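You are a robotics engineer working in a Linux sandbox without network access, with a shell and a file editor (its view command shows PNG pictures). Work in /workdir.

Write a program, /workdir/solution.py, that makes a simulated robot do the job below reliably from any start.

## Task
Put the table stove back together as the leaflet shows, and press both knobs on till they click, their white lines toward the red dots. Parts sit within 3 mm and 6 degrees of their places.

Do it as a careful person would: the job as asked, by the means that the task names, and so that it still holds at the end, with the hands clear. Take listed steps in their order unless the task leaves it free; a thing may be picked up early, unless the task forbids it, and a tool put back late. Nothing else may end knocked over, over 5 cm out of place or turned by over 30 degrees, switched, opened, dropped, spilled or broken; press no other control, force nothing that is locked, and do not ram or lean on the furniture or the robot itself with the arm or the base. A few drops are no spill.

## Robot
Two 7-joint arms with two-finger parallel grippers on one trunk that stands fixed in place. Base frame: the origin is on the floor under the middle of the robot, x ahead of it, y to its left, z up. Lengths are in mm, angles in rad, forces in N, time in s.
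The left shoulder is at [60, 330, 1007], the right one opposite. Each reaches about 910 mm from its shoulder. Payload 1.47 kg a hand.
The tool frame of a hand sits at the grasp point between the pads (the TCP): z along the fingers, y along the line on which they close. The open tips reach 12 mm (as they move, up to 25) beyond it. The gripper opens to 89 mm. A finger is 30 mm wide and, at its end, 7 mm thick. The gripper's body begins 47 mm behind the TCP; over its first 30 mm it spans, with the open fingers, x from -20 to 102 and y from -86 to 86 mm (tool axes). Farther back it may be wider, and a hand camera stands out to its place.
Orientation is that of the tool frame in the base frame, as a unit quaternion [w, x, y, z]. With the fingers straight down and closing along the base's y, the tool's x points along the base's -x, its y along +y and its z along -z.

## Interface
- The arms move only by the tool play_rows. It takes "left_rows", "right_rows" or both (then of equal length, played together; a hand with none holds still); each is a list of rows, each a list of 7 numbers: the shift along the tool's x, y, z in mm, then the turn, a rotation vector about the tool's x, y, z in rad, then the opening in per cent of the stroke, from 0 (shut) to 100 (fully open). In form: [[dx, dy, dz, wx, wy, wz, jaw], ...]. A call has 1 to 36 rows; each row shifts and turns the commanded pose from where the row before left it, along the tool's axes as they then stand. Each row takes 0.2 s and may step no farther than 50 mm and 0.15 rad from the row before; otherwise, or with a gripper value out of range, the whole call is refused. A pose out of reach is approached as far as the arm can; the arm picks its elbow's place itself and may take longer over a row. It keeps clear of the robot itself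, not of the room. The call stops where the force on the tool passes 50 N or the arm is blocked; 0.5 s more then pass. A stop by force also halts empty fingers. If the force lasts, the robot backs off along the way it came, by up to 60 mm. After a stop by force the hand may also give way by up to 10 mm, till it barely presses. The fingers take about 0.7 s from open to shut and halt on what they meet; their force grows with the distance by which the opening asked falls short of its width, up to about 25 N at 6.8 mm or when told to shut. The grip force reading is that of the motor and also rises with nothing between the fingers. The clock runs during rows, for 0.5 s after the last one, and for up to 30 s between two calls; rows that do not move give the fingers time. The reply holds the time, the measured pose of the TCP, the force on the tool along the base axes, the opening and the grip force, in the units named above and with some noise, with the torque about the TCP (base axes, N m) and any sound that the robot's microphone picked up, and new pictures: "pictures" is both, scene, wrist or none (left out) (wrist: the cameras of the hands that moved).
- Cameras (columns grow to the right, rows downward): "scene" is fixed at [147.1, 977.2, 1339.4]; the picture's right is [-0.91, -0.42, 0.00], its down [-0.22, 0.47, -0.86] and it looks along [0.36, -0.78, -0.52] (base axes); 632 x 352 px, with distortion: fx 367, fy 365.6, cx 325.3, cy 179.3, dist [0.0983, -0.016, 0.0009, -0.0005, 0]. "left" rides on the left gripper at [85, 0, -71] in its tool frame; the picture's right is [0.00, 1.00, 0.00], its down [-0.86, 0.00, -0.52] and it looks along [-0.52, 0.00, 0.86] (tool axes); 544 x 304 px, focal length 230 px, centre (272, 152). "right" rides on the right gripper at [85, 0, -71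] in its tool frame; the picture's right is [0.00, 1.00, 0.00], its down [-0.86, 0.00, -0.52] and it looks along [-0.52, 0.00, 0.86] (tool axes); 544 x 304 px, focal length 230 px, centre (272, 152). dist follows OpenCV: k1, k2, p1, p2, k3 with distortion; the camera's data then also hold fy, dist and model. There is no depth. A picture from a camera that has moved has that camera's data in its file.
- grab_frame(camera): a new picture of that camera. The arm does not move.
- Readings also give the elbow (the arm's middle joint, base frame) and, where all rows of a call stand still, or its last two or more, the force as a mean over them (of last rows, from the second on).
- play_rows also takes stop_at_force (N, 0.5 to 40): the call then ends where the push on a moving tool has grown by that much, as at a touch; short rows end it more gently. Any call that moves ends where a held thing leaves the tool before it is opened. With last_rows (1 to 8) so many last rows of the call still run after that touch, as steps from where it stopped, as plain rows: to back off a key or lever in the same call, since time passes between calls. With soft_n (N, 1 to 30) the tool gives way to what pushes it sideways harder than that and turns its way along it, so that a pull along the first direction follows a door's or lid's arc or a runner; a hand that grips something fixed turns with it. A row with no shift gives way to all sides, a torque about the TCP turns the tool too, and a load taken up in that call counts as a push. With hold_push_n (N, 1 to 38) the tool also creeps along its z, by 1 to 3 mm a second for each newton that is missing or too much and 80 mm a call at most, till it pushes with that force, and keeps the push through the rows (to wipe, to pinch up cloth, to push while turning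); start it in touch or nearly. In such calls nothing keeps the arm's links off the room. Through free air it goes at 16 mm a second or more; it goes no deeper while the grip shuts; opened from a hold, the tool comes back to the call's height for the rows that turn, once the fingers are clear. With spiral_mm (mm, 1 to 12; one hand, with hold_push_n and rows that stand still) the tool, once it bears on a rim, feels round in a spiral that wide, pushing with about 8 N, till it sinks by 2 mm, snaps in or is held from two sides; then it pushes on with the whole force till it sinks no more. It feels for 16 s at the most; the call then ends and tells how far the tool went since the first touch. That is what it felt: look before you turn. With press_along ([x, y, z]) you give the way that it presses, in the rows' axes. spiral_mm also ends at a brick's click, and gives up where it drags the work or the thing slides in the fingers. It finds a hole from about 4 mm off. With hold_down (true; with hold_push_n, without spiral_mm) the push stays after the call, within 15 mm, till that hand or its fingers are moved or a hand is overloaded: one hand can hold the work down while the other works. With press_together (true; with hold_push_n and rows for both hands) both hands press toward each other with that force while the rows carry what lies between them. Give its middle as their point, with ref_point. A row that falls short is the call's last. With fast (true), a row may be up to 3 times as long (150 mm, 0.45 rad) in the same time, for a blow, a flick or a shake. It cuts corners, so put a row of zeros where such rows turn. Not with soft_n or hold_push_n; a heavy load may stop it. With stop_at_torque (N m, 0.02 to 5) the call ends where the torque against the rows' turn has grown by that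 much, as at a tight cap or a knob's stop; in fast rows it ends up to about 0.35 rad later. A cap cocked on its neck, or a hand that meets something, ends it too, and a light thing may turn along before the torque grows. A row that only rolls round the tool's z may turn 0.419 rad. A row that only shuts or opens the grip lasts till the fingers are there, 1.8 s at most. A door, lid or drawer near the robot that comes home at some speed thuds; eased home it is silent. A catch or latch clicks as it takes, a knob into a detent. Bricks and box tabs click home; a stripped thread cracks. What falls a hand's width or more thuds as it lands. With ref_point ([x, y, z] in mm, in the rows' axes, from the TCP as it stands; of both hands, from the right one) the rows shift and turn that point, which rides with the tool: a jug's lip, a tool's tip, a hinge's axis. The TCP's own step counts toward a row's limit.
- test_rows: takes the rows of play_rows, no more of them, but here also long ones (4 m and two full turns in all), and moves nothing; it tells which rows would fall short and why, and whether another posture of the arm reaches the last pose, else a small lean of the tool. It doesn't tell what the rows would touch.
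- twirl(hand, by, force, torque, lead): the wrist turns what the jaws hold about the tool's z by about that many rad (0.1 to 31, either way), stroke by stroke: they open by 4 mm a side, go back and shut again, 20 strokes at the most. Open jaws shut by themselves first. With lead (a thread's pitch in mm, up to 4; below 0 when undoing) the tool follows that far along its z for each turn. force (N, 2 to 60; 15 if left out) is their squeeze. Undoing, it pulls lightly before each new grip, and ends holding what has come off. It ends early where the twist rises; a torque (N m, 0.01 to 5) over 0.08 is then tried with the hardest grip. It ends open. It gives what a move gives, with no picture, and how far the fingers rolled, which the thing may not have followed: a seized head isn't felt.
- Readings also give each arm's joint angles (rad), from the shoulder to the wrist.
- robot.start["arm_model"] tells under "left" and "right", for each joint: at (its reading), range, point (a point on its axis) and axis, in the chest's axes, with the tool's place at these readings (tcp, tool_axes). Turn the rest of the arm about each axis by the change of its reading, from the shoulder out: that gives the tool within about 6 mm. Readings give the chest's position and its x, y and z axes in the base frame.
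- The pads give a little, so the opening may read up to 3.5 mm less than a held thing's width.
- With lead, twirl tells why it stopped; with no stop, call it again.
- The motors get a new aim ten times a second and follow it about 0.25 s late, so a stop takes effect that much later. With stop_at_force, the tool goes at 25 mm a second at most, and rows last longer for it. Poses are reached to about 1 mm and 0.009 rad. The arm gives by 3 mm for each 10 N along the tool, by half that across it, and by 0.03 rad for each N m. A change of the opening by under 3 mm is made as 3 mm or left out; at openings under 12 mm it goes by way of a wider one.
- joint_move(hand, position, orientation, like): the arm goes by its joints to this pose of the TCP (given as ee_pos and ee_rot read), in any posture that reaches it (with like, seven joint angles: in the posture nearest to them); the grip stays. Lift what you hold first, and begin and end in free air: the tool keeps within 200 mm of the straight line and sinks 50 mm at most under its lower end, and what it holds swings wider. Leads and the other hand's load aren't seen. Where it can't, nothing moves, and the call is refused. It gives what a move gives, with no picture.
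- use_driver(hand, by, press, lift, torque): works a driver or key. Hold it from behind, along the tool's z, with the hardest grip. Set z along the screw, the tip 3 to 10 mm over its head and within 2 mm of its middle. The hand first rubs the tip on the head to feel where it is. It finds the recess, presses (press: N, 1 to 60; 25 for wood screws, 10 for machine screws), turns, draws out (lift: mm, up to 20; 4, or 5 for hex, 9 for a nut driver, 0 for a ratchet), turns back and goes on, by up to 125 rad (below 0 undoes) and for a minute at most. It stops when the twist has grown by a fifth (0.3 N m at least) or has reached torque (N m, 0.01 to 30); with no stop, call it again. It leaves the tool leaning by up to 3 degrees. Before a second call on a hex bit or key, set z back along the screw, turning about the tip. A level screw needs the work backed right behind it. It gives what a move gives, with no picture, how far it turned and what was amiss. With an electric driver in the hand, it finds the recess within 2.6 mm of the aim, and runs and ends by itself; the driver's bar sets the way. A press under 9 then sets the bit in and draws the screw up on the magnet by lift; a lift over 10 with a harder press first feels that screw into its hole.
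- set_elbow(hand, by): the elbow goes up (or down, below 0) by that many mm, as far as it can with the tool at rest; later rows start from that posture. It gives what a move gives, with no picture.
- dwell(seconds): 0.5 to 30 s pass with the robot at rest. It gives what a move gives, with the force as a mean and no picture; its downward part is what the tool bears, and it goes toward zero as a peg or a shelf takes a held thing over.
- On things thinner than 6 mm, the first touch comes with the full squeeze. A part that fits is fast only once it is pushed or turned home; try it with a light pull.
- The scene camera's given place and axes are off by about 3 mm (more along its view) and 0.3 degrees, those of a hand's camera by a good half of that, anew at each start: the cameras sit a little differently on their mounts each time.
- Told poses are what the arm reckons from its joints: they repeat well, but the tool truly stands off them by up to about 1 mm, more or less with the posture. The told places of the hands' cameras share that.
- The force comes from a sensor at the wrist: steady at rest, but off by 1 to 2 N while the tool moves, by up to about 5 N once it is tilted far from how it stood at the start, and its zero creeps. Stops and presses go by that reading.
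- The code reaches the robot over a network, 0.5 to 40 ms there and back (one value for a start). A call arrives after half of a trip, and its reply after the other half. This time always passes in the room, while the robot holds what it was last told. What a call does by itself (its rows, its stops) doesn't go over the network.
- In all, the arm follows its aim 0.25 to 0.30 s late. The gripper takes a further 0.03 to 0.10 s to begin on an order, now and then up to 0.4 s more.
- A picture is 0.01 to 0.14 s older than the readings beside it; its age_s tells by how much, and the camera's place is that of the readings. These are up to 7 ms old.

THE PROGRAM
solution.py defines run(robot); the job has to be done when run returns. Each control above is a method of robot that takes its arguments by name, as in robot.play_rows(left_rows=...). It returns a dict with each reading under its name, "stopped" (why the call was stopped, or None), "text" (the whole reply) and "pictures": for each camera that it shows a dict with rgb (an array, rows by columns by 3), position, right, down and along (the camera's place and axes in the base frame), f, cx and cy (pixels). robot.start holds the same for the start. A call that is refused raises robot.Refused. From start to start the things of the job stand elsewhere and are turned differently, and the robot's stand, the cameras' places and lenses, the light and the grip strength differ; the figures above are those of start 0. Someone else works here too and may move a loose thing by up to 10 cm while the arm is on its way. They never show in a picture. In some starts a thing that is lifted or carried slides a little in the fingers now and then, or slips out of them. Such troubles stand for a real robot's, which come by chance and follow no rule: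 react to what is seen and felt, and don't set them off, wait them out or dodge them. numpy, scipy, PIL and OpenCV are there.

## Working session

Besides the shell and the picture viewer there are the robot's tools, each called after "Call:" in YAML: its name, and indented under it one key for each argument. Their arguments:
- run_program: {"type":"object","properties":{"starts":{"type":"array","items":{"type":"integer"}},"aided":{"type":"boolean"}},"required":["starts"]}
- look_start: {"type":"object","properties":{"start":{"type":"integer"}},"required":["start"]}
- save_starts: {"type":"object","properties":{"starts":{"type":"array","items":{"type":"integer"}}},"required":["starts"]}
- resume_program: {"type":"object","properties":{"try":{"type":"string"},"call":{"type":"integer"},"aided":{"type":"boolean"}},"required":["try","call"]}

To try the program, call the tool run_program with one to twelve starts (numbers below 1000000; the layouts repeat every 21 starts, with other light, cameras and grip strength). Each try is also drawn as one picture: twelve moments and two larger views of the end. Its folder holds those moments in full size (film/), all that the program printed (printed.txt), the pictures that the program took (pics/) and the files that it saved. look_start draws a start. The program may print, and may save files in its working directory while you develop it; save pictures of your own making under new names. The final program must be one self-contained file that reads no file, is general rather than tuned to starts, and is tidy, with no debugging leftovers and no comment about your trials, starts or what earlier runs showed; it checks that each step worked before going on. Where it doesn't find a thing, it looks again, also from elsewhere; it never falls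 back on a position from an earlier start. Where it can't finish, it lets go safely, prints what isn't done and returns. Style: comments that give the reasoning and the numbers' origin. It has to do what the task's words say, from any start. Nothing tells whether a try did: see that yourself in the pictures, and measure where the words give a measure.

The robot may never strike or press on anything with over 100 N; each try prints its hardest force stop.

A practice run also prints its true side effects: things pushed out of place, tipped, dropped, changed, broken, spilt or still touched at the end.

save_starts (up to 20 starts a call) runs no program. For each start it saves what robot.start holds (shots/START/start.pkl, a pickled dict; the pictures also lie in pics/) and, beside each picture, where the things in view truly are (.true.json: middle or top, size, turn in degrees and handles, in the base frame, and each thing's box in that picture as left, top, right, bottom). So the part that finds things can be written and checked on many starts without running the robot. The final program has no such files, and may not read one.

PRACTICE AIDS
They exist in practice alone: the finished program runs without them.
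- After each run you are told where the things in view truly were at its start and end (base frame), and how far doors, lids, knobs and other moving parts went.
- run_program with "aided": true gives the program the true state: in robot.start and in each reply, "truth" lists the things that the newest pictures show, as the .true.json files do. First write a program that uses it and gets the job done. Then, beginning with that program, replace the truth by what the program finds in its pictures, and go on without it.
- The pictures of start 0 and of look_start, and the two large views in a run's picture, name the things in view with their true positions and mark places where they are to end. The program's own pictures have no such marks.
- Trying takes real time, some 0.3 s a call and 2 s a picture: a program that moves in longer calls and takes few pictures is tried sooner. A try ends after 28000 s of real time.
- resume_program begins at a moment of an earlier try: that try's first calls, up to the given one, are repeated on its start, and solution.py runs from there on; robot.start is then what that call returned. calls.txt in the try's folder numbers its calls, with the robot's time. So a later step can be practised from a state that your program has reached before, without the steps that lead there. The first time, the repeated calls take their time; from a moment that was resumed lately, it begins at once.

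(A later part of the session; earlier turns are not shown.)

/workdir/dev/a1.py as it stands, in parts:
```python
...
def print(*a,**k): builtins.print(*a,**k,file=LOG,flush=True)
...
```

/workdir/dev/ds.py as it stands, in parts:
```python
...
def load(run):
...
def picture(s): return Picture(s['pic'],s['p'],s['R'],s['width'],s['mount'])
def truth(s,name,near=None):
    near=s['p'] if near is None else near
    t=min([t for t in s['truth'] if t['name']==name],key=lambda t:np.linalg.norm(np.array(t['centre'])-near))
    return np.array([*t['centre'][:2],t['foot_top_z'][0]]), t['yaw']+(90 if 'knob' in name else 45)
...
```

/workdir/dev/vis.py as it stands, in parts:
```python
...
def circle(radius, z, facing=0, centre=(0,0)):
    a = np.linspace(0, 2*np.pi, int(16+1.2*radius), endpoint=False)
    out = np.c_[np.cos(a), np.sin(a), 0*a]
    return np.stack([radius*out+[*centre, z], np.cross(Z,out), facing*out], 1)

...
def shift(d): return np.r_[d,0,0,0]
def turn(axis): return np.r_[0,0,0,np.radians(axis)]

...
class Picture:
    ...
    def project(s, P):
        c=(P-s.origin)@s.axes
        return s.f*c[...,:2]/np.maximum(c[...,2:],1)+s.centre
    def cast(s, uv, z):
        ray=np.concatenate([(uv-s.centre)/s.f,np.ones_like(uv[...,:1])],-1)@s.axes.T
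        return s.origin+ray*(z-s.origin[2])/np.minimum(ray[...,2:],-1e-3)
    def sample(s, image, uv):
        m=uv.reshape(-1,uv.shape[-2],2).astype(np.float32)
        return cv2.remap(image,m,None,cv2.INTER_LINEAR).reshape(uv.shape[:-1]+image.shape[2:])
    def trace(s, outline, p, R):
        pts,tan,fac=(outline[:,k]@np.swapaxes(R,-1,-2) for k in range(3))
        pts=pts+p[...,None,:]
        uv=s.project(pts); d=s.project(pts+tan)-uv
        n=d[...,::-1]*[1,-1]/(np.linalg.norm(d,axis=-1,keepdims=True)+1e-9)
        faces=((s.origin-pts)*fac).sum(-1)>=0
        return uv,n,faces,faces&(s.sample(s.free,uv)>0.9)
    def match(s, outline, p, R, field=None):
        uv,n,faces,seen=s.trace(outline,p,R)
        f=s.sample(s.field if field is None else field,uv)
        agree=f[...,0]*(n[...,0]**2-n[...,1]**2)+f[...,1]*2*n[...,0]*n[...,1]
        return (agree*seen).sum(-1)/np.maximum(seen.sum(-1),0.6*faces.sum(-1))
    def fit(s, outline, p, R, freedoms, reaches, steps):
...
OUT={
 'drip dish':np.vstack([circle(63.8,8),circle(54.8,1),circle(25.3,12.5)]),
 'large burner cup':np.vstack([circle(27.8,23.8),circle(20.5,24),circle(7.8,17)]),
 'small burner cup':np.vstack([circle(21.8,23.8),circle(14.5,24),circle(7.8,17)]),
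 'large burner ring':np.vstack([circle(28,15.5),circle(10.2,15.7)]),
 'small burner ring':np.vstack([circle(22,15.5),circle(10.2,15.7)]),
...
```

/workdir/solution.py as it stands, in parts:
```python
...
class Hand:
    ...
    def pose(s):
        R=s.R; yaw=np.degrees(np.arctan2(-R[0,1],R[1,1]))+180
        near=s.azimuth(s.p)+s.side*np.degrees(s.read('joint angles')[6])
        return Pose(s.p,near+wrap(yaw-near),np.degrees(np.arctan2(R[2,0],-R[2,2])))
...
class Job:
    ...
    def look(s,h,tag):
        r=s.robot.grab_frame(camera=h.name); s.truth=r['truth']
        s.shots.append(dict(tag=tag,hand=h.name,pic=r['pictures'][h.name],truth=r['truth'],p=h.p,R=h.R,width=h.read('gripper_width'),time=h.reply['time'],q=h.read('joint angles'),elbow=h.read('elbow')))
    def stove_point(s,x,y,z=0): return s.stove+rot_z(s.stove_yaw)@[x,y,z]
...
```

View /workdir/view/a.png

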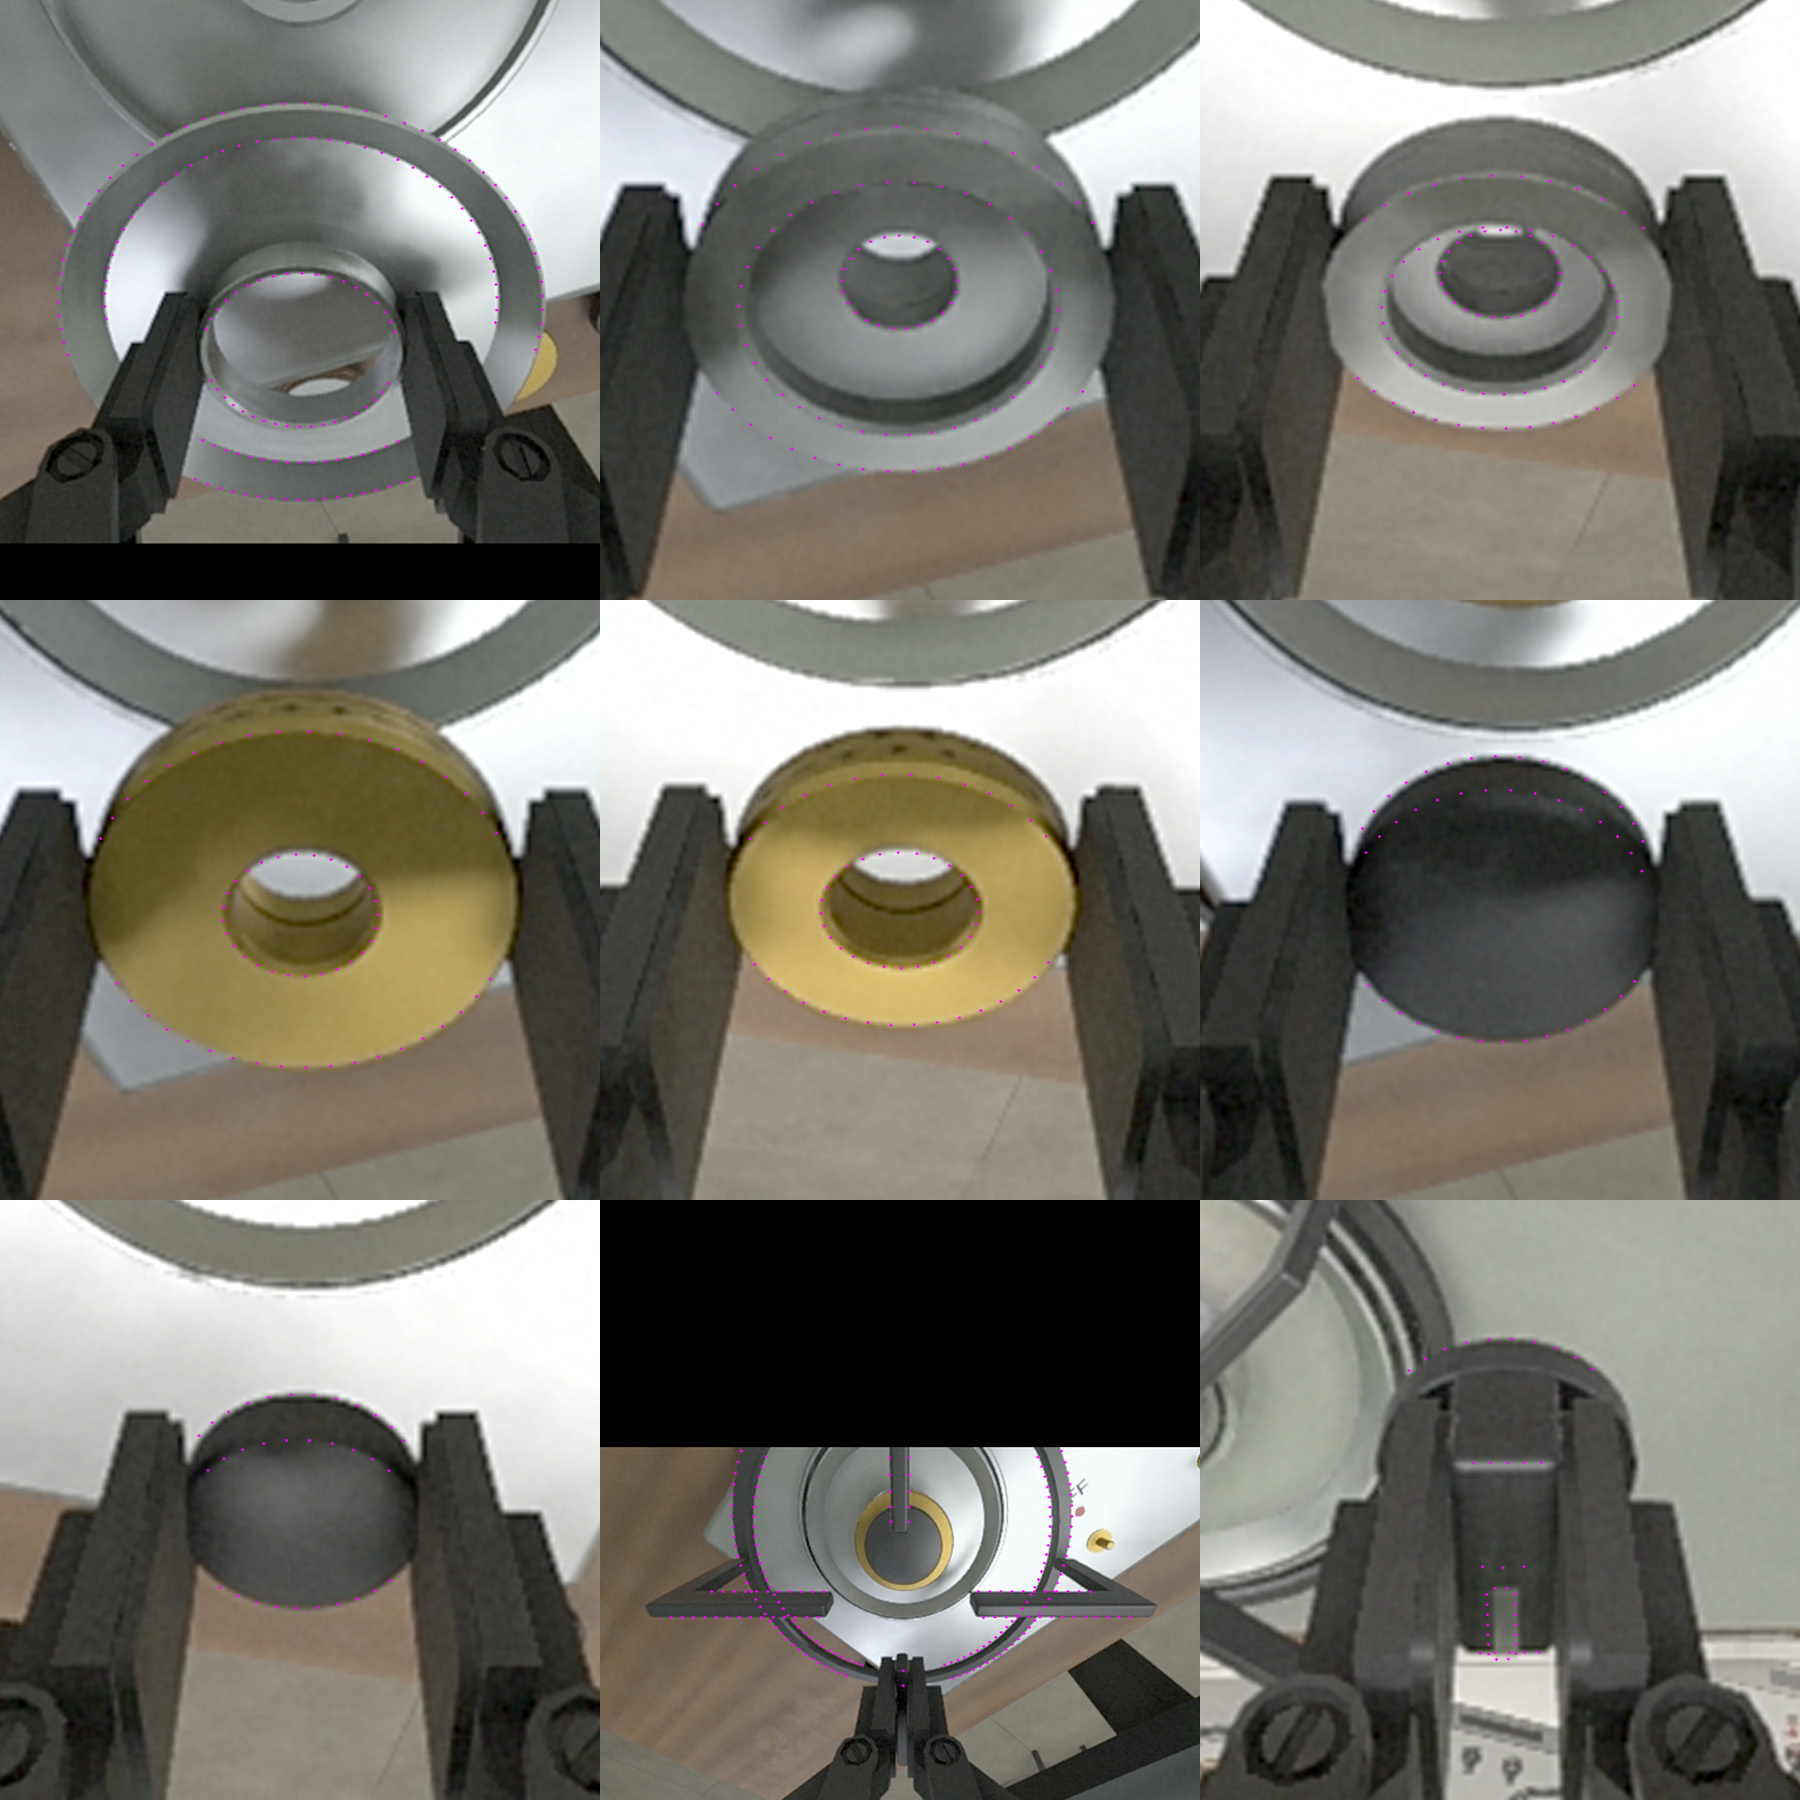

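```bash
cd /workdir/dev && cat > t6.py <<'E'
from ds import *
import time
from scipy.ndimage import maximum_filter
ROUND={n:o for n,o in OUT.items()}
ROUND['pan support']=np.vstack([circle(77.8,7.5,-1),circle(77.8,0,1),circle(72,7.5,1),circle(72,0,-1)])
ROUND['stove knob']=np.vstack([circle(18,6.5,-1),circle(18,0.3,1)])
RAD={'drip dish':64,'large burner cup':28,'small burner cup':22,'large burner ring':29,'small burner ring':23,'large burner cap':22,'small burner cap':16,'pan support':78,'stove knob':18}
FACE={'drip dish':(42,1),'large burner cup':(24,24),'small burner cup':(18,24),'large burner ring':(19,16),'small burner ring':(16,16),'large burner cap':(12,15),'small burner cap':(9,15),'pan support':(75,7),'stove knob':(13,7)}
def detect(pic,stove,z=740):
    top=stove+np.array([[-61,-235,0],[-61,235,0],[185,235,0],[185,-235,0]])
    cv2.fillConvexPoly(pic.free,np.round(pic.project(top)).astype(np.int32),0)
    uv=np.dstack(np.meshgrid(np.arange(0,544,2.),np.arange(0,304,2.)));soft=cv2.GaussianBlur(pic.field,(0,0),1.0);found=[]
    G=pic.cast(uv,z);q=G-stove;ok=((abs(q[...,0]-62)>123)|(abs(q[...,1])>235))&(pic.sample(pic.free,uv)>0)
    for n,O in OUT.items():
        o=ROUND[n];o=o[np.linspace(0,len(o)-1,40 if 'pan' not in n else 60).astype(int)]
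        m=np.zeros(ok.shape);m[ok]=np.concatenate([pic.match(o,g,np.eye(3),soft) for g in np.array_split(G[ok],12)])
        pk=np.argwhere((m==maximum_filter(m,9))&(m>0.25));pk=sorted(pk.tolist(),key=lambda k:-m[k[0],k[1]])[:6]
        for i,j in pk:
            per={'pan support':45,'stove knob':180}.get(n,0)
            F=[shift(X),shift(Y)]+[turn(Z)]*(per>0)
            p,Q,sc=pic.fit(O,G[i,j],np.eye(3),F,[3,3,per][:len(F)],[1.5,1.5,per/(22 if per<50 else 24) or 1])
            uvs,_,faces,seen=pic.trace(O,p,Q)
            col=np.median(pic.sample(pic.rgb,pic.project(p+circle(*FACE[n])[:,0])),0);bg=np.median(pic.sample(pic.rgb,pic.project(p+circle(RAD[n]+14,0)[:,0])),0)
            found.append(dict(name=n,p=p,yaw=np.degrees(np.arctan2(Q[1,0],Q[0,0])),score=sc,coarse=m[i,j],seen=seen.sum()/faces.sum(),col=col,bg=bg))
    return found
if __name__=='__main__':
  out=[]
  for run in sys.argv[2:]:
    S=load(run);st,_=truth(S[0],'table stove');st=np.array([st[0]-64.3,st[1],812])
    for i,s in enumerate(S):
        if s['tag'] not in('survey',): continue
        t0=time.time();pic=picture(s);f=detect(pic,st)
        out.append((run,i,f,[t for x in S[:18] for t in x['truth']],s['truth'],pic.origin))
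    print(run,time.time()-t0)
  pickle.dump(out,open(f'/tmp/det{sys.argv[1]}.pkl','wb'))
E
(OMP_NUM_THREADS=1 python t6.py a 009_start0 011_start1 011_start2 011_start3 & OMP_NUM_THREADS=1 python t6.py b 011_start4 011_start6 011_start10; wait)
cat > t7.py <<'E'
from ds import *
D=pickle.load(open('/tmp/deta.pkl','rb'))+pickle.load(open('/tmp/detb.pkl','rb'))
TP={};FP={}
for run,i,F,T,Tv,o in D:
    for f in F:
        t=min(T,key=lambda t:np.linalg.norm(np.array(t['centre'][:2])-f['p'][:2]));d=np.linalg.norm(np.array(t['centre'][:2])-f['p'][:2])
        c=f['col'];b=f['bg'];row=[f['score'],f['coarse'],f['seen'],(c[0]-c[1])/c.sum(),(c[1]-c[2])/c.sum(),c.sum()/b.sum(),(b[0]-b[1])/b.sum(),(b[1]-b[2])/b.sum(),d]
        if t['name']==f['name'] and d<5:
            if 'knob' in f['name']: row[-1]=abs((f['yaw']-t['yaw']-90+180)%360-180)
            TP.setdefault(f['name'],[]).append(row)
        elif f['score']>0.5: FP.setdefault((f['name'],t['name'] if d<t['size'][0]/2+10 else '-'),[]).append(row)
print('score coarse seen r-g g-b bright bg(r-g) bg(g-b) d')
for n,e in TP.items():
    e=np.array(e);k=e[:,2]>0.8;print(n,len(e),k.sum(),'\n   ',e[k].min(0),'\n   ',e[k].max(0))
for n,e in sorted(FP.items()): e=np.array(e);print('FP',n,len(e),e[np.argmax(e[:,0])])
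E
python t7.py
```

```text
011_start4 2.759190559387207
011_start6 2.1904611587524414
011_start10 2.5378036499023438
009_start0 2.4725615978240967
011_start1 2.4943597316741943
011_start2 2.6997294425964355
011_start3 2.392087459564209
score coarse seen r-g g-b bright bg(r-g) bg(g-b) d
large burner cup 21 20 
    [ 0.88  0.66  0.92 -0.02  0.    1.56  0.05  0.05  0.12] 
    [0.95 0.81 1.   0.01 0.04 2.21 0.12 0.1  2.56]
small burner cup 20 18 
    [ 0.88  0.7   1.   -0.02 -0.    1.62  0.04  0.05  0.27] 
    [0.96 0.82 1.   0.01 0.04 2.37 0.11 0.09 1.99]
large burner ring 16 14 
    [0.93 0.82 0.83 0.08 0.22 1.36 0.07 0.06 0.26] 
    [0.98 0.89 1.   0.11 0.24 2.11 0.11 0.1  2.4 ]
small burner ring 18 16 
    [0.82 0.74 0.81 0.06 0.2  1.39 0.06 0.05 0.11] 
    [0.99 0.89 1.   0.12 0.24 2.16 0.12 0.11 2.67]
large burner cap 18 15 
    [ 0.78  0.64  0.82 -0.02 -0.01  0.61  0.06  0.06  0.15] 
    [0.92 0.77 1.   0.02 0.03 0.94 0.13 0.09 2.99]
small burner cap 20 16 
    [ 0.73  0.6   1.   -0.02 -0.02  0.6   0.06  0.04  0.04] 
    [0.92 0.74 1.   0.02 0.04 0.93 0.12 0.12 2.14]
stove knob 36 30 
    [ 0.56  0.35  0.94 -0.03 -0.02  0.24  0.04  0.04  0.08] 
    [0.77 0.74 1.   0.05 0.05 0.93 0.14 0.12 2.43]
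drip dish 27 23 
    [ 0.82  0.67  0.83 -0.02 -0.01  1.36  0.07  0.07  0.04] 
    [0.92 0.83 1.   0.01 0.04 2.75 0.12 0.11 1.9 ]
pan support 31 25 
    [ 0.61  0.52  0.8  -0.01 -0.01  0.48  0.08  0.07  0.12] 
    [0.8  0.74 1.   0.03 0.04 0.82 0.12 0.12 2.13]
FP ('drip dish', 'drip dish') 4 [ 0.67  0.66  0.55 -0.02  0.01  1.73  0.06  0.09  9.74]
FP ('drip dish', 'pan support') 1 [ 0.53  0.52  0.63  0.14  0.13  1.22  0.13  0.12 19.88]
FP ('large burner cap', 'drip dish') 32 [ 0.82  0.72  1.    0.06  0.06  0.29 -0.01  0.    5.14]
FP ('large burner cap', 'large burner cup') 21 [ 0.91  0.68  1.   -0.01  0.    2.11  0.08  0.06  0.48]
FP ('large burner cap', 'large burner ring') 11 [0.73 0.72 0.61  nan  nan 0.   0.08 0.07 7.12]
FP ('large burner cap', 'leaflet') 8 [  0.77   0.68   1.     0.01   0.02   1.14   0.     0.02 170.85]
FP ('large burner cap', 'small burner cap') 4 [0.56 0.56 0.49 0.03 0.01 0.79 0.1  0.07 6.65]
FP ('large burner cap', 'small burner cup') 21 [ 0.97  0.81  1.   -0.02 -0.    1.83  0.06  0.06  0.65]
FP ('large burner cap', 'small burner ring') 18 [0.97 0.87 1.   0.09 0.21 2.2  0.09 0.07 0.13]
FP ('large burner cap', 'stove knob') 9 [ 0.63  0.58  0.64 -0.01  0.02  0.45  0.07  0.08  3.03]
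FP ('large burner cup', 'drip dish') 15 [ 0.67  0.59  1.   -0.02  0.01  0.45 -0.01  0.   10.46]
FP ('large burner cup', 'large burner ring') 14 [0.61 0.55 1.   0.11 0.22 1.93 0.1  0.06 3.68]
FP ('large burner cup', 'leaflet') 3 [  0.53   0.46   1.     0.     0.02   0.98   0.     0.02 172.8 ]
FP ('large burner cup', 'small burner cup') 19 [0.61 0.53 1.   0.06 0.07 0.89 0.09 0.09 0.75]
FP ('large burner cup', 'small burner ring') 15 [0.65 0.63 0.74 0.09 0.18 0.76 0.07 0.06 2.75]
FP ('large burner ring', 'drip dish') 7 [ 0.66  0.6   1.    0.04  0.04  0.25 -0.01 -0.    6.21]
FP ('large burner ring', 'large burner cup') 21 [ 0.82  0.74  1.   -0.01  0.    1.74  0.07  0.06  0.71]
FP ('large burner ring', 'large burner ring') 4 [ 0.6   0.6   0.65  0.24  0.22  0.39  0.09  0.07 19.96]
FP ('large burner ring', 'leaflet') 1 [  0.51   0.45   1.    -0.01   0.03   0.93  -0.     0.03 182.8 ]
FP ('large burner ring', 'small burner cup') 5 [0.6  0.55 0.91 0.02 0.01 1.21 0.11 0.07 3.16]
FP ('large burner ring', 'small burner ring') 11 [0.65 0.6  0.73 0.07 0.2  2.05 0.07 0.06 1.02]
FP ('pan support', 'pan support') 1 [0.59 0.63 0.74 0.05 0.04 0.36 0.08 0.08 5.73]
FP ('small burner cap', 'drip dish') 17 [ 0.61  0.6   0.63  0.09  0.08  0.14  0.01  0.02 11.71]
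FP ('small burner cap', 'large burner cap') 1 [ 0.65  0.69  0.75 -0.01 -0.    0.9   0.08  0.07  6.1 ]
FP ('small burner cap', 'large burner cup') 8 [ 0.55  0.51  1.   -0.02  0.01  1.45  0.06  0.06  7.  ]
FP ('small burner cap', 'large burner ring') 1 [ 0.52  0.49  0.69  0.08  0.22  1.71  0.08  0.08 13.41]
FP ('small burner cap', 'leaflet') 19 [  0.78   0.66   1.    -0.     0.03   1.1   -0.01   0.03 176.74]
FP ('small burner cap', 'pan support') 2 [ 0.55  0.5   0.45   nan   nan  0.    0.06  0.08 68.05]
FP ('small burner cap', 'small burner cup') 21 [ 0.89  0.66  1.   -0.02 -0.    1.84  0.05  0.06  0.72]
FP ('small burner cap', 'small burner ring') 19 [0.67 0.59 1.   0.09 0.24 1.51 0.08 0.09 7.26]
FP ('small burner cap', 'stove knob') 26 [ 0.79  0.67  0.69 -0.   -0.03  0.07  0.11  0.08 10.66]
FP ('small burner cup', 'drip dish') 7 [ 0.56  0.52  1.    0.1   0.09  0.43 -0.02  0.03  8.04]
FP ('small burner cup', 'large burner cap') 1 [ 0.53  0.44  0.7   0.1   0.1   0.14  0.06  0.06 16.98]
FP ('small burner cup', 'large burner cup') 21 [ 0.75  0.59  1.   -0.02  0.    1.47  0.05  0.06  0.54]
FP ('small burner cup', 'leaflet') 5 [  0.69   0.58   1.    -0.01   0.03   0.63  -0.01   0.03 177.58]
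FP ('small burner cup', 'small burner cap') 1 [0.54 0.49 0.63 0.1  0.09 0.73 0.11 0.1  8.32]
FP ('small burner cup', 'small burner ring') 13 [0.66 0.65 1.   0.1  0.22 2.1  0.09 0.08 2.11]
FP ('small burner ring', 'drip dish') 12 [ 0.58  0.54  1.    0.09  0.1   0.47 -0.02  0.03  4.82]
FP ('small burner ring', 'large burner cap') 5 [ 0.55  0.45  1.   -0.01 -0.01  0.67  0.08  0.06  3.16]
FP ('small burner ring', 'large burner cup') 21 [ 0.76  0.62  1.   -0.01  0.    2.    0.07  0.06  1.11]
FP ('small burner ring', 'leaflet') 4 [  0.63   0.54   1.     0.01   0.02   0.93   0.     0.02 172.28]
FP ('small burner ring', 'small burner cup') 21 [0.85 0.72 1.   0.01 0.03 2.01 0.1  0.09 4.15]
FP ('small burner ring', 'stove knob') 2 [0.53 0.47 0.51 0.01 0.02 0.48 0.08 0.08 3.74]
FP ('stove knob', 'small burner cap') 1 [0.53 0.63 0.62 0.08 0.04 0.62 0.11 0.1  3.89]/workdir/dev/t7.py:7: RuntimeWarning: invalid value encountered in scalar divide
  c=f['col'];b=f['bg'];row=[f['score'],f['coarse'],f['seen'],(c[0]-c[1])/c.sum(),(c[1]-c[2])/c.sum(),c.sum()/b.sum(),(b[0]-b[1])/b.sum(),(b[1]-b[2])/b.sum(),d]
```

```bash
cd /workdir && cat > dev/main.py <<'E'
"""Put the two-burner table stove back together, as its leaflet shows.

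The order is drip dishes, burner cups, burner rings, burner caps, pan supports (arms on the
diagonals) and knobs (white lines toward the red dots, pressed till they click).

Everything is found with the hand cameras, by laying a wire model of its edges over the picture.
Each part is looked at before it is gripped, again in the hand beside its seat, is felt into
place, and is looked at once more after it has been let go.

Lengths are in mm, angles in degrees, forces in N. A part's place is the middle of its foot.
"""
import itertools
from dataclasses import dataclass, replace

import cv2
import numpy as np
from scipy.ndimage import maximum_filter
from scipy.optimize import least_squares
from scipy.spatial.transform import Rotation

X, Y, Z = np.eye(3)


class Trouble(Exception):
    """The job cannot go on."""


# ---------------------------------------------------------------------------------- geometry

def rot_z(yaw):
    return Rotation.from_euler('z', yaw, degrees=True).as_matrix()


def wrap(angle, period=360):
    return (angle + period / 2) % period - period / 2


def apart(a, b):
    """Level distance."""
    return np.linalg.norm((a - b)[..., :2], axis=-1)


@dataclass(frozen=True)
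class Pose:
    """A pose of the tool. At yaw 0 and tilt 0 the fingers point down, with the camera on the
    side away from the robot; tilt swings the finger tips toward the camera's side."""
    p: np.ndarray
    yaw: float
    tilt: float

    @property
    def axes(self):
        return Rotation.from_euler('ZYX', [self.yaw, -self.tilt, 180], degrees=True).as_matrix()

    def moved(self, step):
        return replace(self, p=self.p + step)

    def up(self, step):
        return self.moved(step * Z)

    def at_least(self, z):
        return self.up(max(0, z - self.p[2]))


# ------------------------------------------------------------------------------- wire models
# An outline has one row for each sample on an edge: its point, its tangent, and the normal of
# a face that must be turned to the camera for the edge to show (zero: it always shows).

def circle(radius, z, facing=0, centre=(0, 0)):
    """facing 1 keeps the arc on the camera's side, -1 the arc beyond."""
    angle = np.linspace(0, 2 * np.pi, int(16 + 1.2 * radius), endpoint=False)
    out = np.c_[np.cos(angle), np.sin(angle), 0 * angle]
    return np.stack([radius * out + [*centre, z], np.cross(Z, out), facing * out], axis=1)


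def line(a, b, facing=(0, 0, 0), gap=2):
    a, b = np.array(a, float), np.array(b, float)
    length = np.linalg.norm(b - a)
    return np.array([[p, (b - a) / length, facing] for p in np.linspace(a, b, int(2 + length / gap))])


def joined(*outlines):
    return np.vstack(outlines)


def mirrored(outline):
    return joined(outline, outline * [1, -1, 1])


def shifted(outline, step):
    return outline + [step, 0 * Z, 0 * Z]


def rectangle(x0, x1, half, z):
    return joined(mirrored(line((x0 + 1, half, z), (x1 - 1, half, z))),
                  *(line((x, 1 - half, z), (x, half - 1, z)) for x in (x0, x1)))


# ------------------------------------------------------------------- the stove and its parts
# All sizes were measured on close pictures of the things. The stove's frame has its origin on
# the top, midway between the red dots, and its x axis from the spindles toward the dots.

STOVE_HEIGHT = 72
STOVE_MIDDLE, STOVE_HALF = np.array([62, 0]), np.array([123, 235])
BURNER = np.array([75, 128, 0])     # the large one; the small one is its mirror image
SPINDLE = np.array([-27, 36, 0])
PEG_HEIGHT = 14                     # of the burner seats and the spindles alike

LARGE_SEAT, SMALL_SEAT = (joined(circle(bore, 13.7), circle(23.7, 12.7)) for bore in (17.7, 13.7))
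WASHER_AND_DOT = joined(circle(7.8, 0, 1), circle(7.8, 1.5, -1), circle(3.25, 0, centre=(27, 0)))
PANEL = mirrored(shifted(WASHER_AND_DOT, SPINDLE))
STOVE = joined(PANEL, shifted(LARGE_SEAT, BURNER), shifted(SMALL_SEAT, BURNER * [1, -1, 1]),
               mirrored(shifted(joined(circle(68.5, 6, 1), circle(66.3, 6.3, -1)), BURNER)))


@dataclass(frozen=True)
class Grip:
    width: float
    low: float          # height of the finger tips over the part's foot
    every: int = 15     # step between the yaws from which the part can be taken so
    out: float = 0      # distance from the part's axis, away from the camera's side
    cost: float = 0


@dataclass(frozen=True, eq=False)
class Kind:
    name: str
    radius: float
    height: float
    circles: np.ndarray     # the edges that look alike at any yaw
    colour: str
    face: tuple             # radius and height of a circle on which that colour shows
    least: float            # the least match of the edges that counts as seeing it
    grips: tuple
    level: float            # height of its foot over the stove's top when it is in place
    entry: float            # the same where it would stand on the rim of its seat
    marks: np.ndarray = np.zeros((0, 3, 3))     # the edges that show its yaw
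    period: int = 15        # the turn after which it fits again (round parts: any step)
    yaw: float = 0          # its yaw on the stove

    @property
    def outline(self):
        return joined(self.circles, self.marks)

    @property
    def round(self):
        return len(self.marks) == 0


def cup(size, radius):
    edges = joined(circle(radius - 0.2, 23.8), circle(radius - 7.5, 24), circle(7.8, 17))
    return Kind(f'{size} burner cup', radius, 24, edges, 'steel', (radius - 4, 24), 0.7,
                (Grip(2 * radius, 13.5),), level=2, entry=14)


def ring(size, radius):
    edges = joined(circle(radius - 1, 15.5), circle(10.2, 15.7))
    return Kind(f'{size} burner ring', radius, 16, edges, 'brass', (radius - 8, 16), 0.7,
                (Grip(2 * radius, 7.5),), level=20, entry=26)


def cap(size, radius):
    edges = joined(circle(radius, 14, -1), circle(radius - 1, 14.5, 1), circle(radius, 7, 1))
    return Kind(f'{size} burner cap', radius, 16, edges, 'black', (radius / 2, 15), 0.62,
                (Grip(2 * radius, 8),), level=29, entry=36)


# Cups, rings and caps stand on a narrow spigot. The tips stop 1 to 1.5 mm above the underside
# of the wide body, so that they stay off the part beneath when the spigot goes home.
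LARGE_CUP, SMALL_CUP = cup('large', 28), cup('small', 22)
LARGE_RING, SMALL_RING = ring('large', 29), ring('small', 23)
LARGE_CAP, SMALL_CAP = cap('large', 22), cap('small', 16)

# A dish is wider than the gripper opens, so it is taken by the collar round its hole.
DISH = Kind('drip dish', 64, 13, joined(circle(63.8, 8), circle(54.8, 1), circle(25.3, 12.5)),
            'steel', (42, 1), 0.65, (Grip(55, 3),), level=0, entry=14)

# A pan support is taken by one of its four arms; the nearer to the middle, the less it sags.
ARM = mirrored(joined(line((27, 2.4, 58), (75, 2.4, 58), -Y, 4), line((27, 2.4, 48), (66, 2.4, 48), Y, 4)))
SUPPORT = Kind('pan support', 78, 58,
               joined(circle(77.8, 7.5, -1), circle(77.8, 0, 1), circle(72, 7.5, 1), circle(72, 0, -1)),
               'black', (75, 7), 0.5, (Grip(5, 38, 90, out=46), Grip(5, 38, 90, out=60, cost=5)),
               level=0, entry=6, marks=joined(*(ARM @ rot_z(a).T for a in (0, 90, 180, 270))),
               period=90, yaw=45)

# A knob is best taken by its bar, which squares it to the fingers. Where there is no room for
# that, its flat disc can be taken from any side. Its x axis runs along the white line.
KNOB = Kind('knob', 18, 24, joined(circle(18, 6.5, -1), circle(18, 0.3, 1)), 'black', (13, 7), 0.48,
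            (Grip(13, 8.5, 180), Grip(36, 1.8, cost=25)), level=3, entry=14,
            marks=joined(rectangle(-16, 16, 5.8, 23), rectangle(3, 16, 1.75, 24)), period=360)


@dataclass(frozen=True, eq=False)
class Step:
    kind: Kind
    side: int           # 1 left (the large burner), -1 right
    seat: np.ndarray    # edges that are concentric with the place, in the stove's heights

    @property
    def name(self):
        return f"{self.kind.name} on the {'left' if self.side > 0 else 'right'}"

    @property
    def place(self):
        return (SPINDLE if self.kind is KNOB else BURNER) * [1, self.side, 1] + self.kind.level * Z


def seated(kind):
    return shifted(kind.outline, kind.level * Z)


STEPS = (Step(DISH, 1, LARGE_SEAT), Step(DISH, -1, SMALL_SEAT),
         Step(LARGE_CUP, 1, LARGE_SEAT), Step(SMALL_CUP, -1, SMALL_SEAT),
         Step(LARGE_RING, 1, seated(LARGE_CUP)), Step(SMALL_RING, -1, seated(SMALL_CUP)),
         Step(LARGE_CAP, 1, seated(LARGE_RING)), Step(SMALL_CAP, -1, seated(SMALL_RING)),
         Step(SUPPORT, 1, DISH.outline[:-46]), Step(SUPPORT, -1, DISH.outline[:-46]),
         Step(KNOB, 1, WASHER_AND_DOT), Step(KNOB, -1, WASHER_AND_DOT))


@dataclass(frozen=True, eq=False)
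class Thing:
    kind: Kind
    p: np.ndarray
    yaw: float


# ---------------------------------------------------------------------------------- the hand

FULL_OPENING = 89
CAMERA = np.array([85., 0, -71])    # its nominal place in the tool frame
CAMERA_TILT = 31                    # with this tilt of the tool it looks straight down


def tip(opening):
    """How far the finger tips reach beyond the TCP: they swing on links 53.8 mm long."""
    return np.sqrt(53.8 ** 2 - ((opening - 19) / 2) ** 2) - 28.3


def finger_outline(opening):
    """The edges of both pads that stand out against the background, in the tool frame."""
    y, z = opening / 2 + 1, tip(opening) - 0.5
    return mirrored(joined(line((14, y + 7.3, z - 2), (14, y + 7.3, z - 12), gap=1.5),
                           line((14, y + 3, z), (14, y + 5.5, z), gap=0.4),
                           line((9, y, z), (-9, y, z)),
                           line((-14, y, z - 4), (-14, y, z - 26), gap=3)))


def finger_hull(opening):
    """Points round one finger, up to its first joint, in the tool frame."""
    return np.array([(x, opening / 2 + y, tip(opening) - back)
                     for back, outer in ((0, 8.5), (9, 14), (45, 20))
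                     for y in (0, outer) for x in (-15, 0, 15)])


def hand_hull(opening):
    """Points on everything of the hand that may touch something, in the tool frame."""
    joint, knuckle = [opening / 2 + 20, tip(opening) - 45], [54 + 0.39 * opening, -36 - 0.3 * opening]
    link = [(x, y, z) for y, z in np.linspace(joint, knuckle, 4) for x in (-10, 10)]
    palm = [(x, y, -46) for x in (-22, 22) for y in (0, 25, 50)]
    body = [(-60, y, z) for y in (0, 35) for z in (-82, -150)]
    camera = [(73, 13, -72), (93, 13, -63), (111, 13, -85)]
    return mirrored(np.vstack([finger_hull(opening), link, palm, body, camera]))


def slide(direction):
    return np.r_[direction, 0, 0, 0]


def spin(axis):
    return np.r_[0, 0, 0, np.radians(axis)]


class Picture:
    """A picture of a hand camera, and the means to lay outlines over it."""

    def __init__(self, shot, origin):
        self.rgb = shot['rgb'].astype(np.float32)
        self.origin = origin
        self.axes = np.array([shot['right'], shot['down'], shot['along']]).T
        self.focal = shot['f']
        self.centre = np.array([shot['cx'], shot['cy']]) - 0.5     # pixels count from their middles
        soft = cv2.GaussianBlur(self.rgb, (0, 0), 0.6)
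        gx, gy = (cv2.Scharr(soft, -1, *order, scale=1 / 32) for order in ((1, 0), (0, 1)))
        xx, yy, xy = (gx * gx).mean(2), (gy * gy).mean(2), (gx * gy).mean(2)
        self.tensor = np.dstack([xx, yy, xy])
        # The direction of the edges, as a doubled angle, at equal weight for every edge that
        # rises over the grain: glare, shadow and colour cast then make little difference.
        grain = 1 + 0.02 * soft.mean(2)
        self.grain_free = np.dstack([xx - yy, 2 * xy]) / (xx + yy + grain ** 2)[..., None]
        self.blurred = cv2.GaussianBlur(self.grain_free, (0, 0), 0.9)
        self.clear = np.pad(np.ones(np.array(xx.shape) - 4, np.float32), 2)

    def project(self, points):
        local = (points - self.origin) @ self.axes
        return self.focal * local[..., :2] / np.maximum(local[..., 2:], 1) + self.centre

    def cast(self, pixels, z):
        """Where the rays through the pixels meet the level z."""
        flat = (pixels - self.centre) / self.focal
        ray = np.concatenate([flat, np.ones_like(flat[..., :1])], -1) @ self.axes.T
        return self.origin + ray * (z - self.origin[2]) / np.minimum(ray[..., 2:], -1e-3)

    @staticmethod
    def sample(image, pixels):
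        rows = pixels.reshape(-1, pixels.shape[-2], 2).astype(np.float32)
        return cv2.remap(image, rows, None, cv2.INTER_LINEAR).reshape(pixels.shape[:-1] + image.shape[2:])

    def hide(self, points):
        """Leave out what lies behind the convex body with these corners."""
        hull = cv2.convexHull(np.round(self.project(points)).astype(np.int32))
        cv2.fillConvexPoly(self.clear, hull, 0)

    def colour(self, points):
        pixels = self.project(points)
        shown = self.sample(self.rgb, pixels)[self.sample(self.clear, pixels) > 0.9]
        return np.median(shown, axis=0) + 1 if len(shown) else np.ones(3)

    def trace(self, outline, p, axes):
        """Pixels and normals of an outline at one pose or many; which samples face the camera;
        which of those are in view."""
        points, tangents, faces = (outline[:, k] @ np.swapaxes(axes, -1, -2) for k in range(3))
        points = points + p[..., None, :]
        pixels = self.project(points)
        normals = (self.project(points + tangents) - pixels)[..., ::-1] * [1, -1]
        normals /= np.linalg.norm(normals, axis=-1, keepdims=True) + 1e-9
        facing = ((self.origin - points) * faces).sum(-1) >= 0
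        return pixels, normals, facing, facing & (self.sample(self.clear, pixels) > 0.9)

    def match(self, outline, p, axes, field, share):
        """1 where every sample lies on an edge that runs its way, about 0 on anything else. The
        figure is cut where less than the given share of the outline is in view."""
        pixels, normals, facing, seen = self.trace(outline, p, axes)
        nx, ny, edges = normals[..., 0], normals[..., 1], self.sample(field, pixels)
        agreement = edges[..., 0] * (nx * nx - ny * ny) + edges[..., 1] * 2 * nx * ny
        return (agreement * seen).sum(-1) / np.maximum(seen.sum(-1), share * facing.sum(-1))

    def fit(self, outline, p, axes, freedoms, share=0.5):
        """Move an outline from a pose to where it suits the picture best. Each freedom is a
        motion (see slide and spin), how far to try it either way, and the step to try it in.
        Returns the amount of each motion, and the match."""
        motions = np.array([motion for motion, _, _ in freedoms])

        def pose(amounts):
            motion = amounts @ motions
            return p + motion[..., :3], Rotation.from_rotvec(motion[..., 3:]).as_matrix() @ axes

        def misses(amounts):
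            # Least squares on these is a robust (Cauchy) fit, with a scale of half a pixel; the
            # last terms hold a motion in place that the edges say nothing about.
            q, turned = pose(amounts)
            miss = ((self.project(q + points @ turned.T) - found) * normals).sum(1)
            return np.r_[weights * np.sign(miss) * np.sqrt(np.log1p(4 * miss ** 2)), 0.02 * (amounts - first)]

        grid = np.array(list(itertools.product(
            *(np.arange(-(reach // step), reach // step + 1) * float(step) for _, reach, step in freedoms))))
        best = first = grid[np.argmax(self.match(outline, *pose(grid), self.blurred, share))]
        for span in (2.5, 2, 1.5):
            pixels, normals, _, seen = self.trace(outline, *pose(best))
            if seen.sum() < 10:
                return best, 0
            pixels, normals, points = pixels[seen], normals[seen], outline[seen, 0]
            across = np.linspace(-span, span, 21)
            tensor = self.sample(self.tensor, pixels[:, None] + across[:, None] * normals[:, None])
            strength = (tensor * np.c_[normals ** 2, 2 * normals.prod(1)][:, None]).sum(-1).clip(1e-6)
            peak = strength.max(1)
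            crest = (strength / peak[:, None] - 0.6).clip(0)
            found = pixels + normals * ((crest * across).sum(1) / crest.sum(1))[:, None]
            weights = np.sqrt(peak / (peak + 25))
            best = least_squares(misses, best, method='lm').x
        return best, float(self.match(outline, *pose(best), self.grain_free, share))

    def settle(self, thing, reach, swing, share=0.5):
        """The thing as it stands in this picture, within a reach and a swing of the guess, and
        how sure that is: 1 or more counts as seen."""
        kind = thing.kind
        freedoms = [(slide(X), reach, reach / 6), (slide(Y), reach, reach / 6)]
        if not kind.round:
            freedoms = [(slide(X), reach, 1.5), (slide(Y), reach, 1.5), (spin(Z), swing, 7 if kind is KNOB else 2)]
        amounts, match = self.fit(kind.outline, thing.p, rot_z(thing.yaw), freedoms, share)
        return Thing(kind, thing.p + [*amounts[:2], 0], thing.yaw + amounts[2:].sum()), match / kind.least

    def has_colours(self, thing):
        """Whether a thing on the table shows its own colour, with brown wood round it."""
        kind = thing.kind
        own = self.colour(thing.p + circle(*kind.face)[:, 0])
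        table = self.colour(thing.p + circle(kind.radius + 14, 0)[:, 0])
        (red, green, blue), brightness = own / own.sum(), own.sum() / table.sum()
        suits = {'brass': green - blue > 0.15,
                 'steel': red - blue < 0.09 and brightness > 1.1,
                 'black': red - blue < 0.11 and brightness < 1.2}[kind.colour]
        return suits and table[0] - table[2] > 0.055 * table.sum() and (kind is not KNOB or self.has_line(thing))

    def has_line(self, knob):
        """Whether the bar is white on the knob's front half and dark on the other."""
        front, back = (self.colour(knob.p + line((6 * s, 0, 24), (13 * s, 0, 24))[:, 0] @ rot_z(knob.yaw).T)
                       for s in (1, -1))
        return front.sum() > 1.2 * back.sum()

    def spot(self, kind, z):
        """All things of a kind that stand on the level z, each with how sure it is."""
        rows, columns = self.clear.shape
        places = self.cast(np.dstack(np.meshgrid(np.arange(0., columns, 2), np.arange(0., rows, 2))), z)
        probe = kind.circles[np.linspace(0, len(kind.circles) - 1, 48).astype(int)]
        match = np.array([self.match(probe, row, np.eye(3), self.blurred, 0.8) for row in places])
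        peaks = (match == maximum_filter(match, 9)) & (match > 0.25)
        found = [self.settle(Thing(kind, p, 0), 3, kind.period / 2, share=0.9)
                 for p in places[peaks][np.argsort(-match[peaks])[:8]]]
        return [(thing, sure) for thing, sure in found if sure >= 1]

    def spot_stove(self):
        """The stove's place and yaw, from a pair of red dots with washers beside them, or None."""
        red, green, blue = np.moveaxis(self.rgb + 10, 2, 0)
        # The dots are as blue as they are green; wood and brass are not.
        redness = (red - green - 2 * abs(green - blue)) / (red + green + blue)
        _, _, stats, middles = cv2.connectedComponentsWithStats((redness > 0.1).astype(np.uint8))
        best, stove = 0.6, None
        for pair in itertools.permutations(middles[1:][np.argsort(-stats[1:, 4])[:12]], 2):
            left, right = self.cast(np.array(pair), self.origin[2] - 1) - self.origin
            drop = 2 * SPINDLE[1] / apart(left, right)      # their known distance gives their depth
            p = self.origin + drop * (left + right) / 2
            yaw = np.degrees(np.arctan2(*(left - right)[1::-1])) - 90
            match = self.match(PANEL, p, rot_z(yaw), self.blurred, 0.8) if drop < 700 else 0
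            if match > 0.25:
                amounts, _ = self.fit(STOVE, p, rot_z(yaw), [(slide((p - self.origin) / drop), 8, 1), (spin(Z), 1.5, 0.5),
                                                             (slide(X), 0, 1), (slide(Y), 0, 1)])
                p, yaw = p + amounts[0] * (p - self.origin) / drop + [*amounts[2:], 0], wrap(yaw + amounts[1])
                match = self.match(PANEL, p, rot_z(yaw), self.grain_free, 0.8)
                if match > best:
                    best, stove = match, (p, yaw)
        return stove


class Hand:
    """One arm with its gripper and camera."""

    def __init__(self, robot, name):
        self.robot, self.name, self.reply = robot, name, robot.start
        self.side = 1 if name == 'left' else -1
        self.shoulder = np.array([60, 330 * self.side, 1007])
        self.rest = Pose(self.shoulder + [300, 110 * self.side, 53], 0, 10)
        self.opening = FULL_OPENING
        self.mount_errors = []
        self.sounds = ''

    def read(self, name):
        return self.reply[f'{self.name}_{name}']

    @property
    def p(self):
        return np.array(self.read('ee_pos'), float)

    @property
    def axes(self):
        return Rotation.from_quat(np.roll(self.read('ee_rot'), -1)).as_matrix()

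    @property
    def pose(self):
        """The yaw is counted on through the last joint, so that a turn never runs into its stop."""
        axes = self.axes
        yaw = np.degrees(np.arctan2(axes[0, 1], -axes[1, 1]))
        wound = self.bearing(self.p) + self.side * np.degrees(self.read('joint angles')[6])
        return Pose(self.p, wound + wrap(yaw - wound), np.degrees(np.arctan2(axes[2, 0], -axes[2, 2])))

    def bearing(self, p):
        return np.degrees(np.arctan2(*(p - self.shoulder)[1::-1]))

    def slack(self, pose):
        """Reach to spare. By the arm's model, the wrist lies on a circle of radius 76 mm, 247 mm
        behind the TCP, and gets 649 mm from the shoulder at the most."""
        along = pose.axes[:, 2]
        arm = pose.p - 247 * along - self.shoulder
        return 649 - np.hypot(arm @ along, np.linalg.norm(np.cross(arm, along)) - 76)

    def play(self, rows, **options):
        """Returns why the rows were stopped, or None."""
        jaw = 100 * self.opening / FULL_OPENING
        for first in range(0, len(rows), 36):
            part = [[*map(float, row), jaw] for row in rows[first:first + 36]]
            self.reply = self.robot.play_rows(**{f'{self.name}_rows': part}, **options)
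            self.sounds += str(self.reply.get('heard', ''))
            if self.reply['stopped']:
                break
        return self.reply['stopped']

    def move(self, *way, step=30, **options):
        """Go through the poses in straight lines, by at most step mm and 7 degrees a row; a last
        row at rest lets the arm catch up, as a picture is a little older than its readings."""
        start, p, axes, rows = self.pose, self.p, self.axes, []
        for end in way:
            turn = np.array([end.yaw - start.yaw, end.tilt - start.tilt])
            count = int(max(np.linalg.norm(end.p - start.p) / step, np.linalg.norm(turn) / 7)) + 1
            for share in np.arange(1, count + 1) / count:
                pose = Pose(start.p + share * (end.p - start.p), *(share * turn + [start.yaw, start.tilt]))
                swing = Rotation.from_matrix(axes.T @ pose.axes).as_rotvec()
                pieces = int(np.linalg.norm(swing) / 0.14) + 1
                rows += [[*(pose.p - p) @ axes, *swing / pieces]] + [[0, 0, 0, *swing / pieces]] * (pieces - 1)
                p, axes = pose.p, pose.axes
            start = end
        return self.play(rows + [[0] * 6], **options)

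    def set_opening(self, opening):
        self.opening = min(opening, FULL_OPENING)
        self.play([[0] * 6])

    def holds(self, grip):
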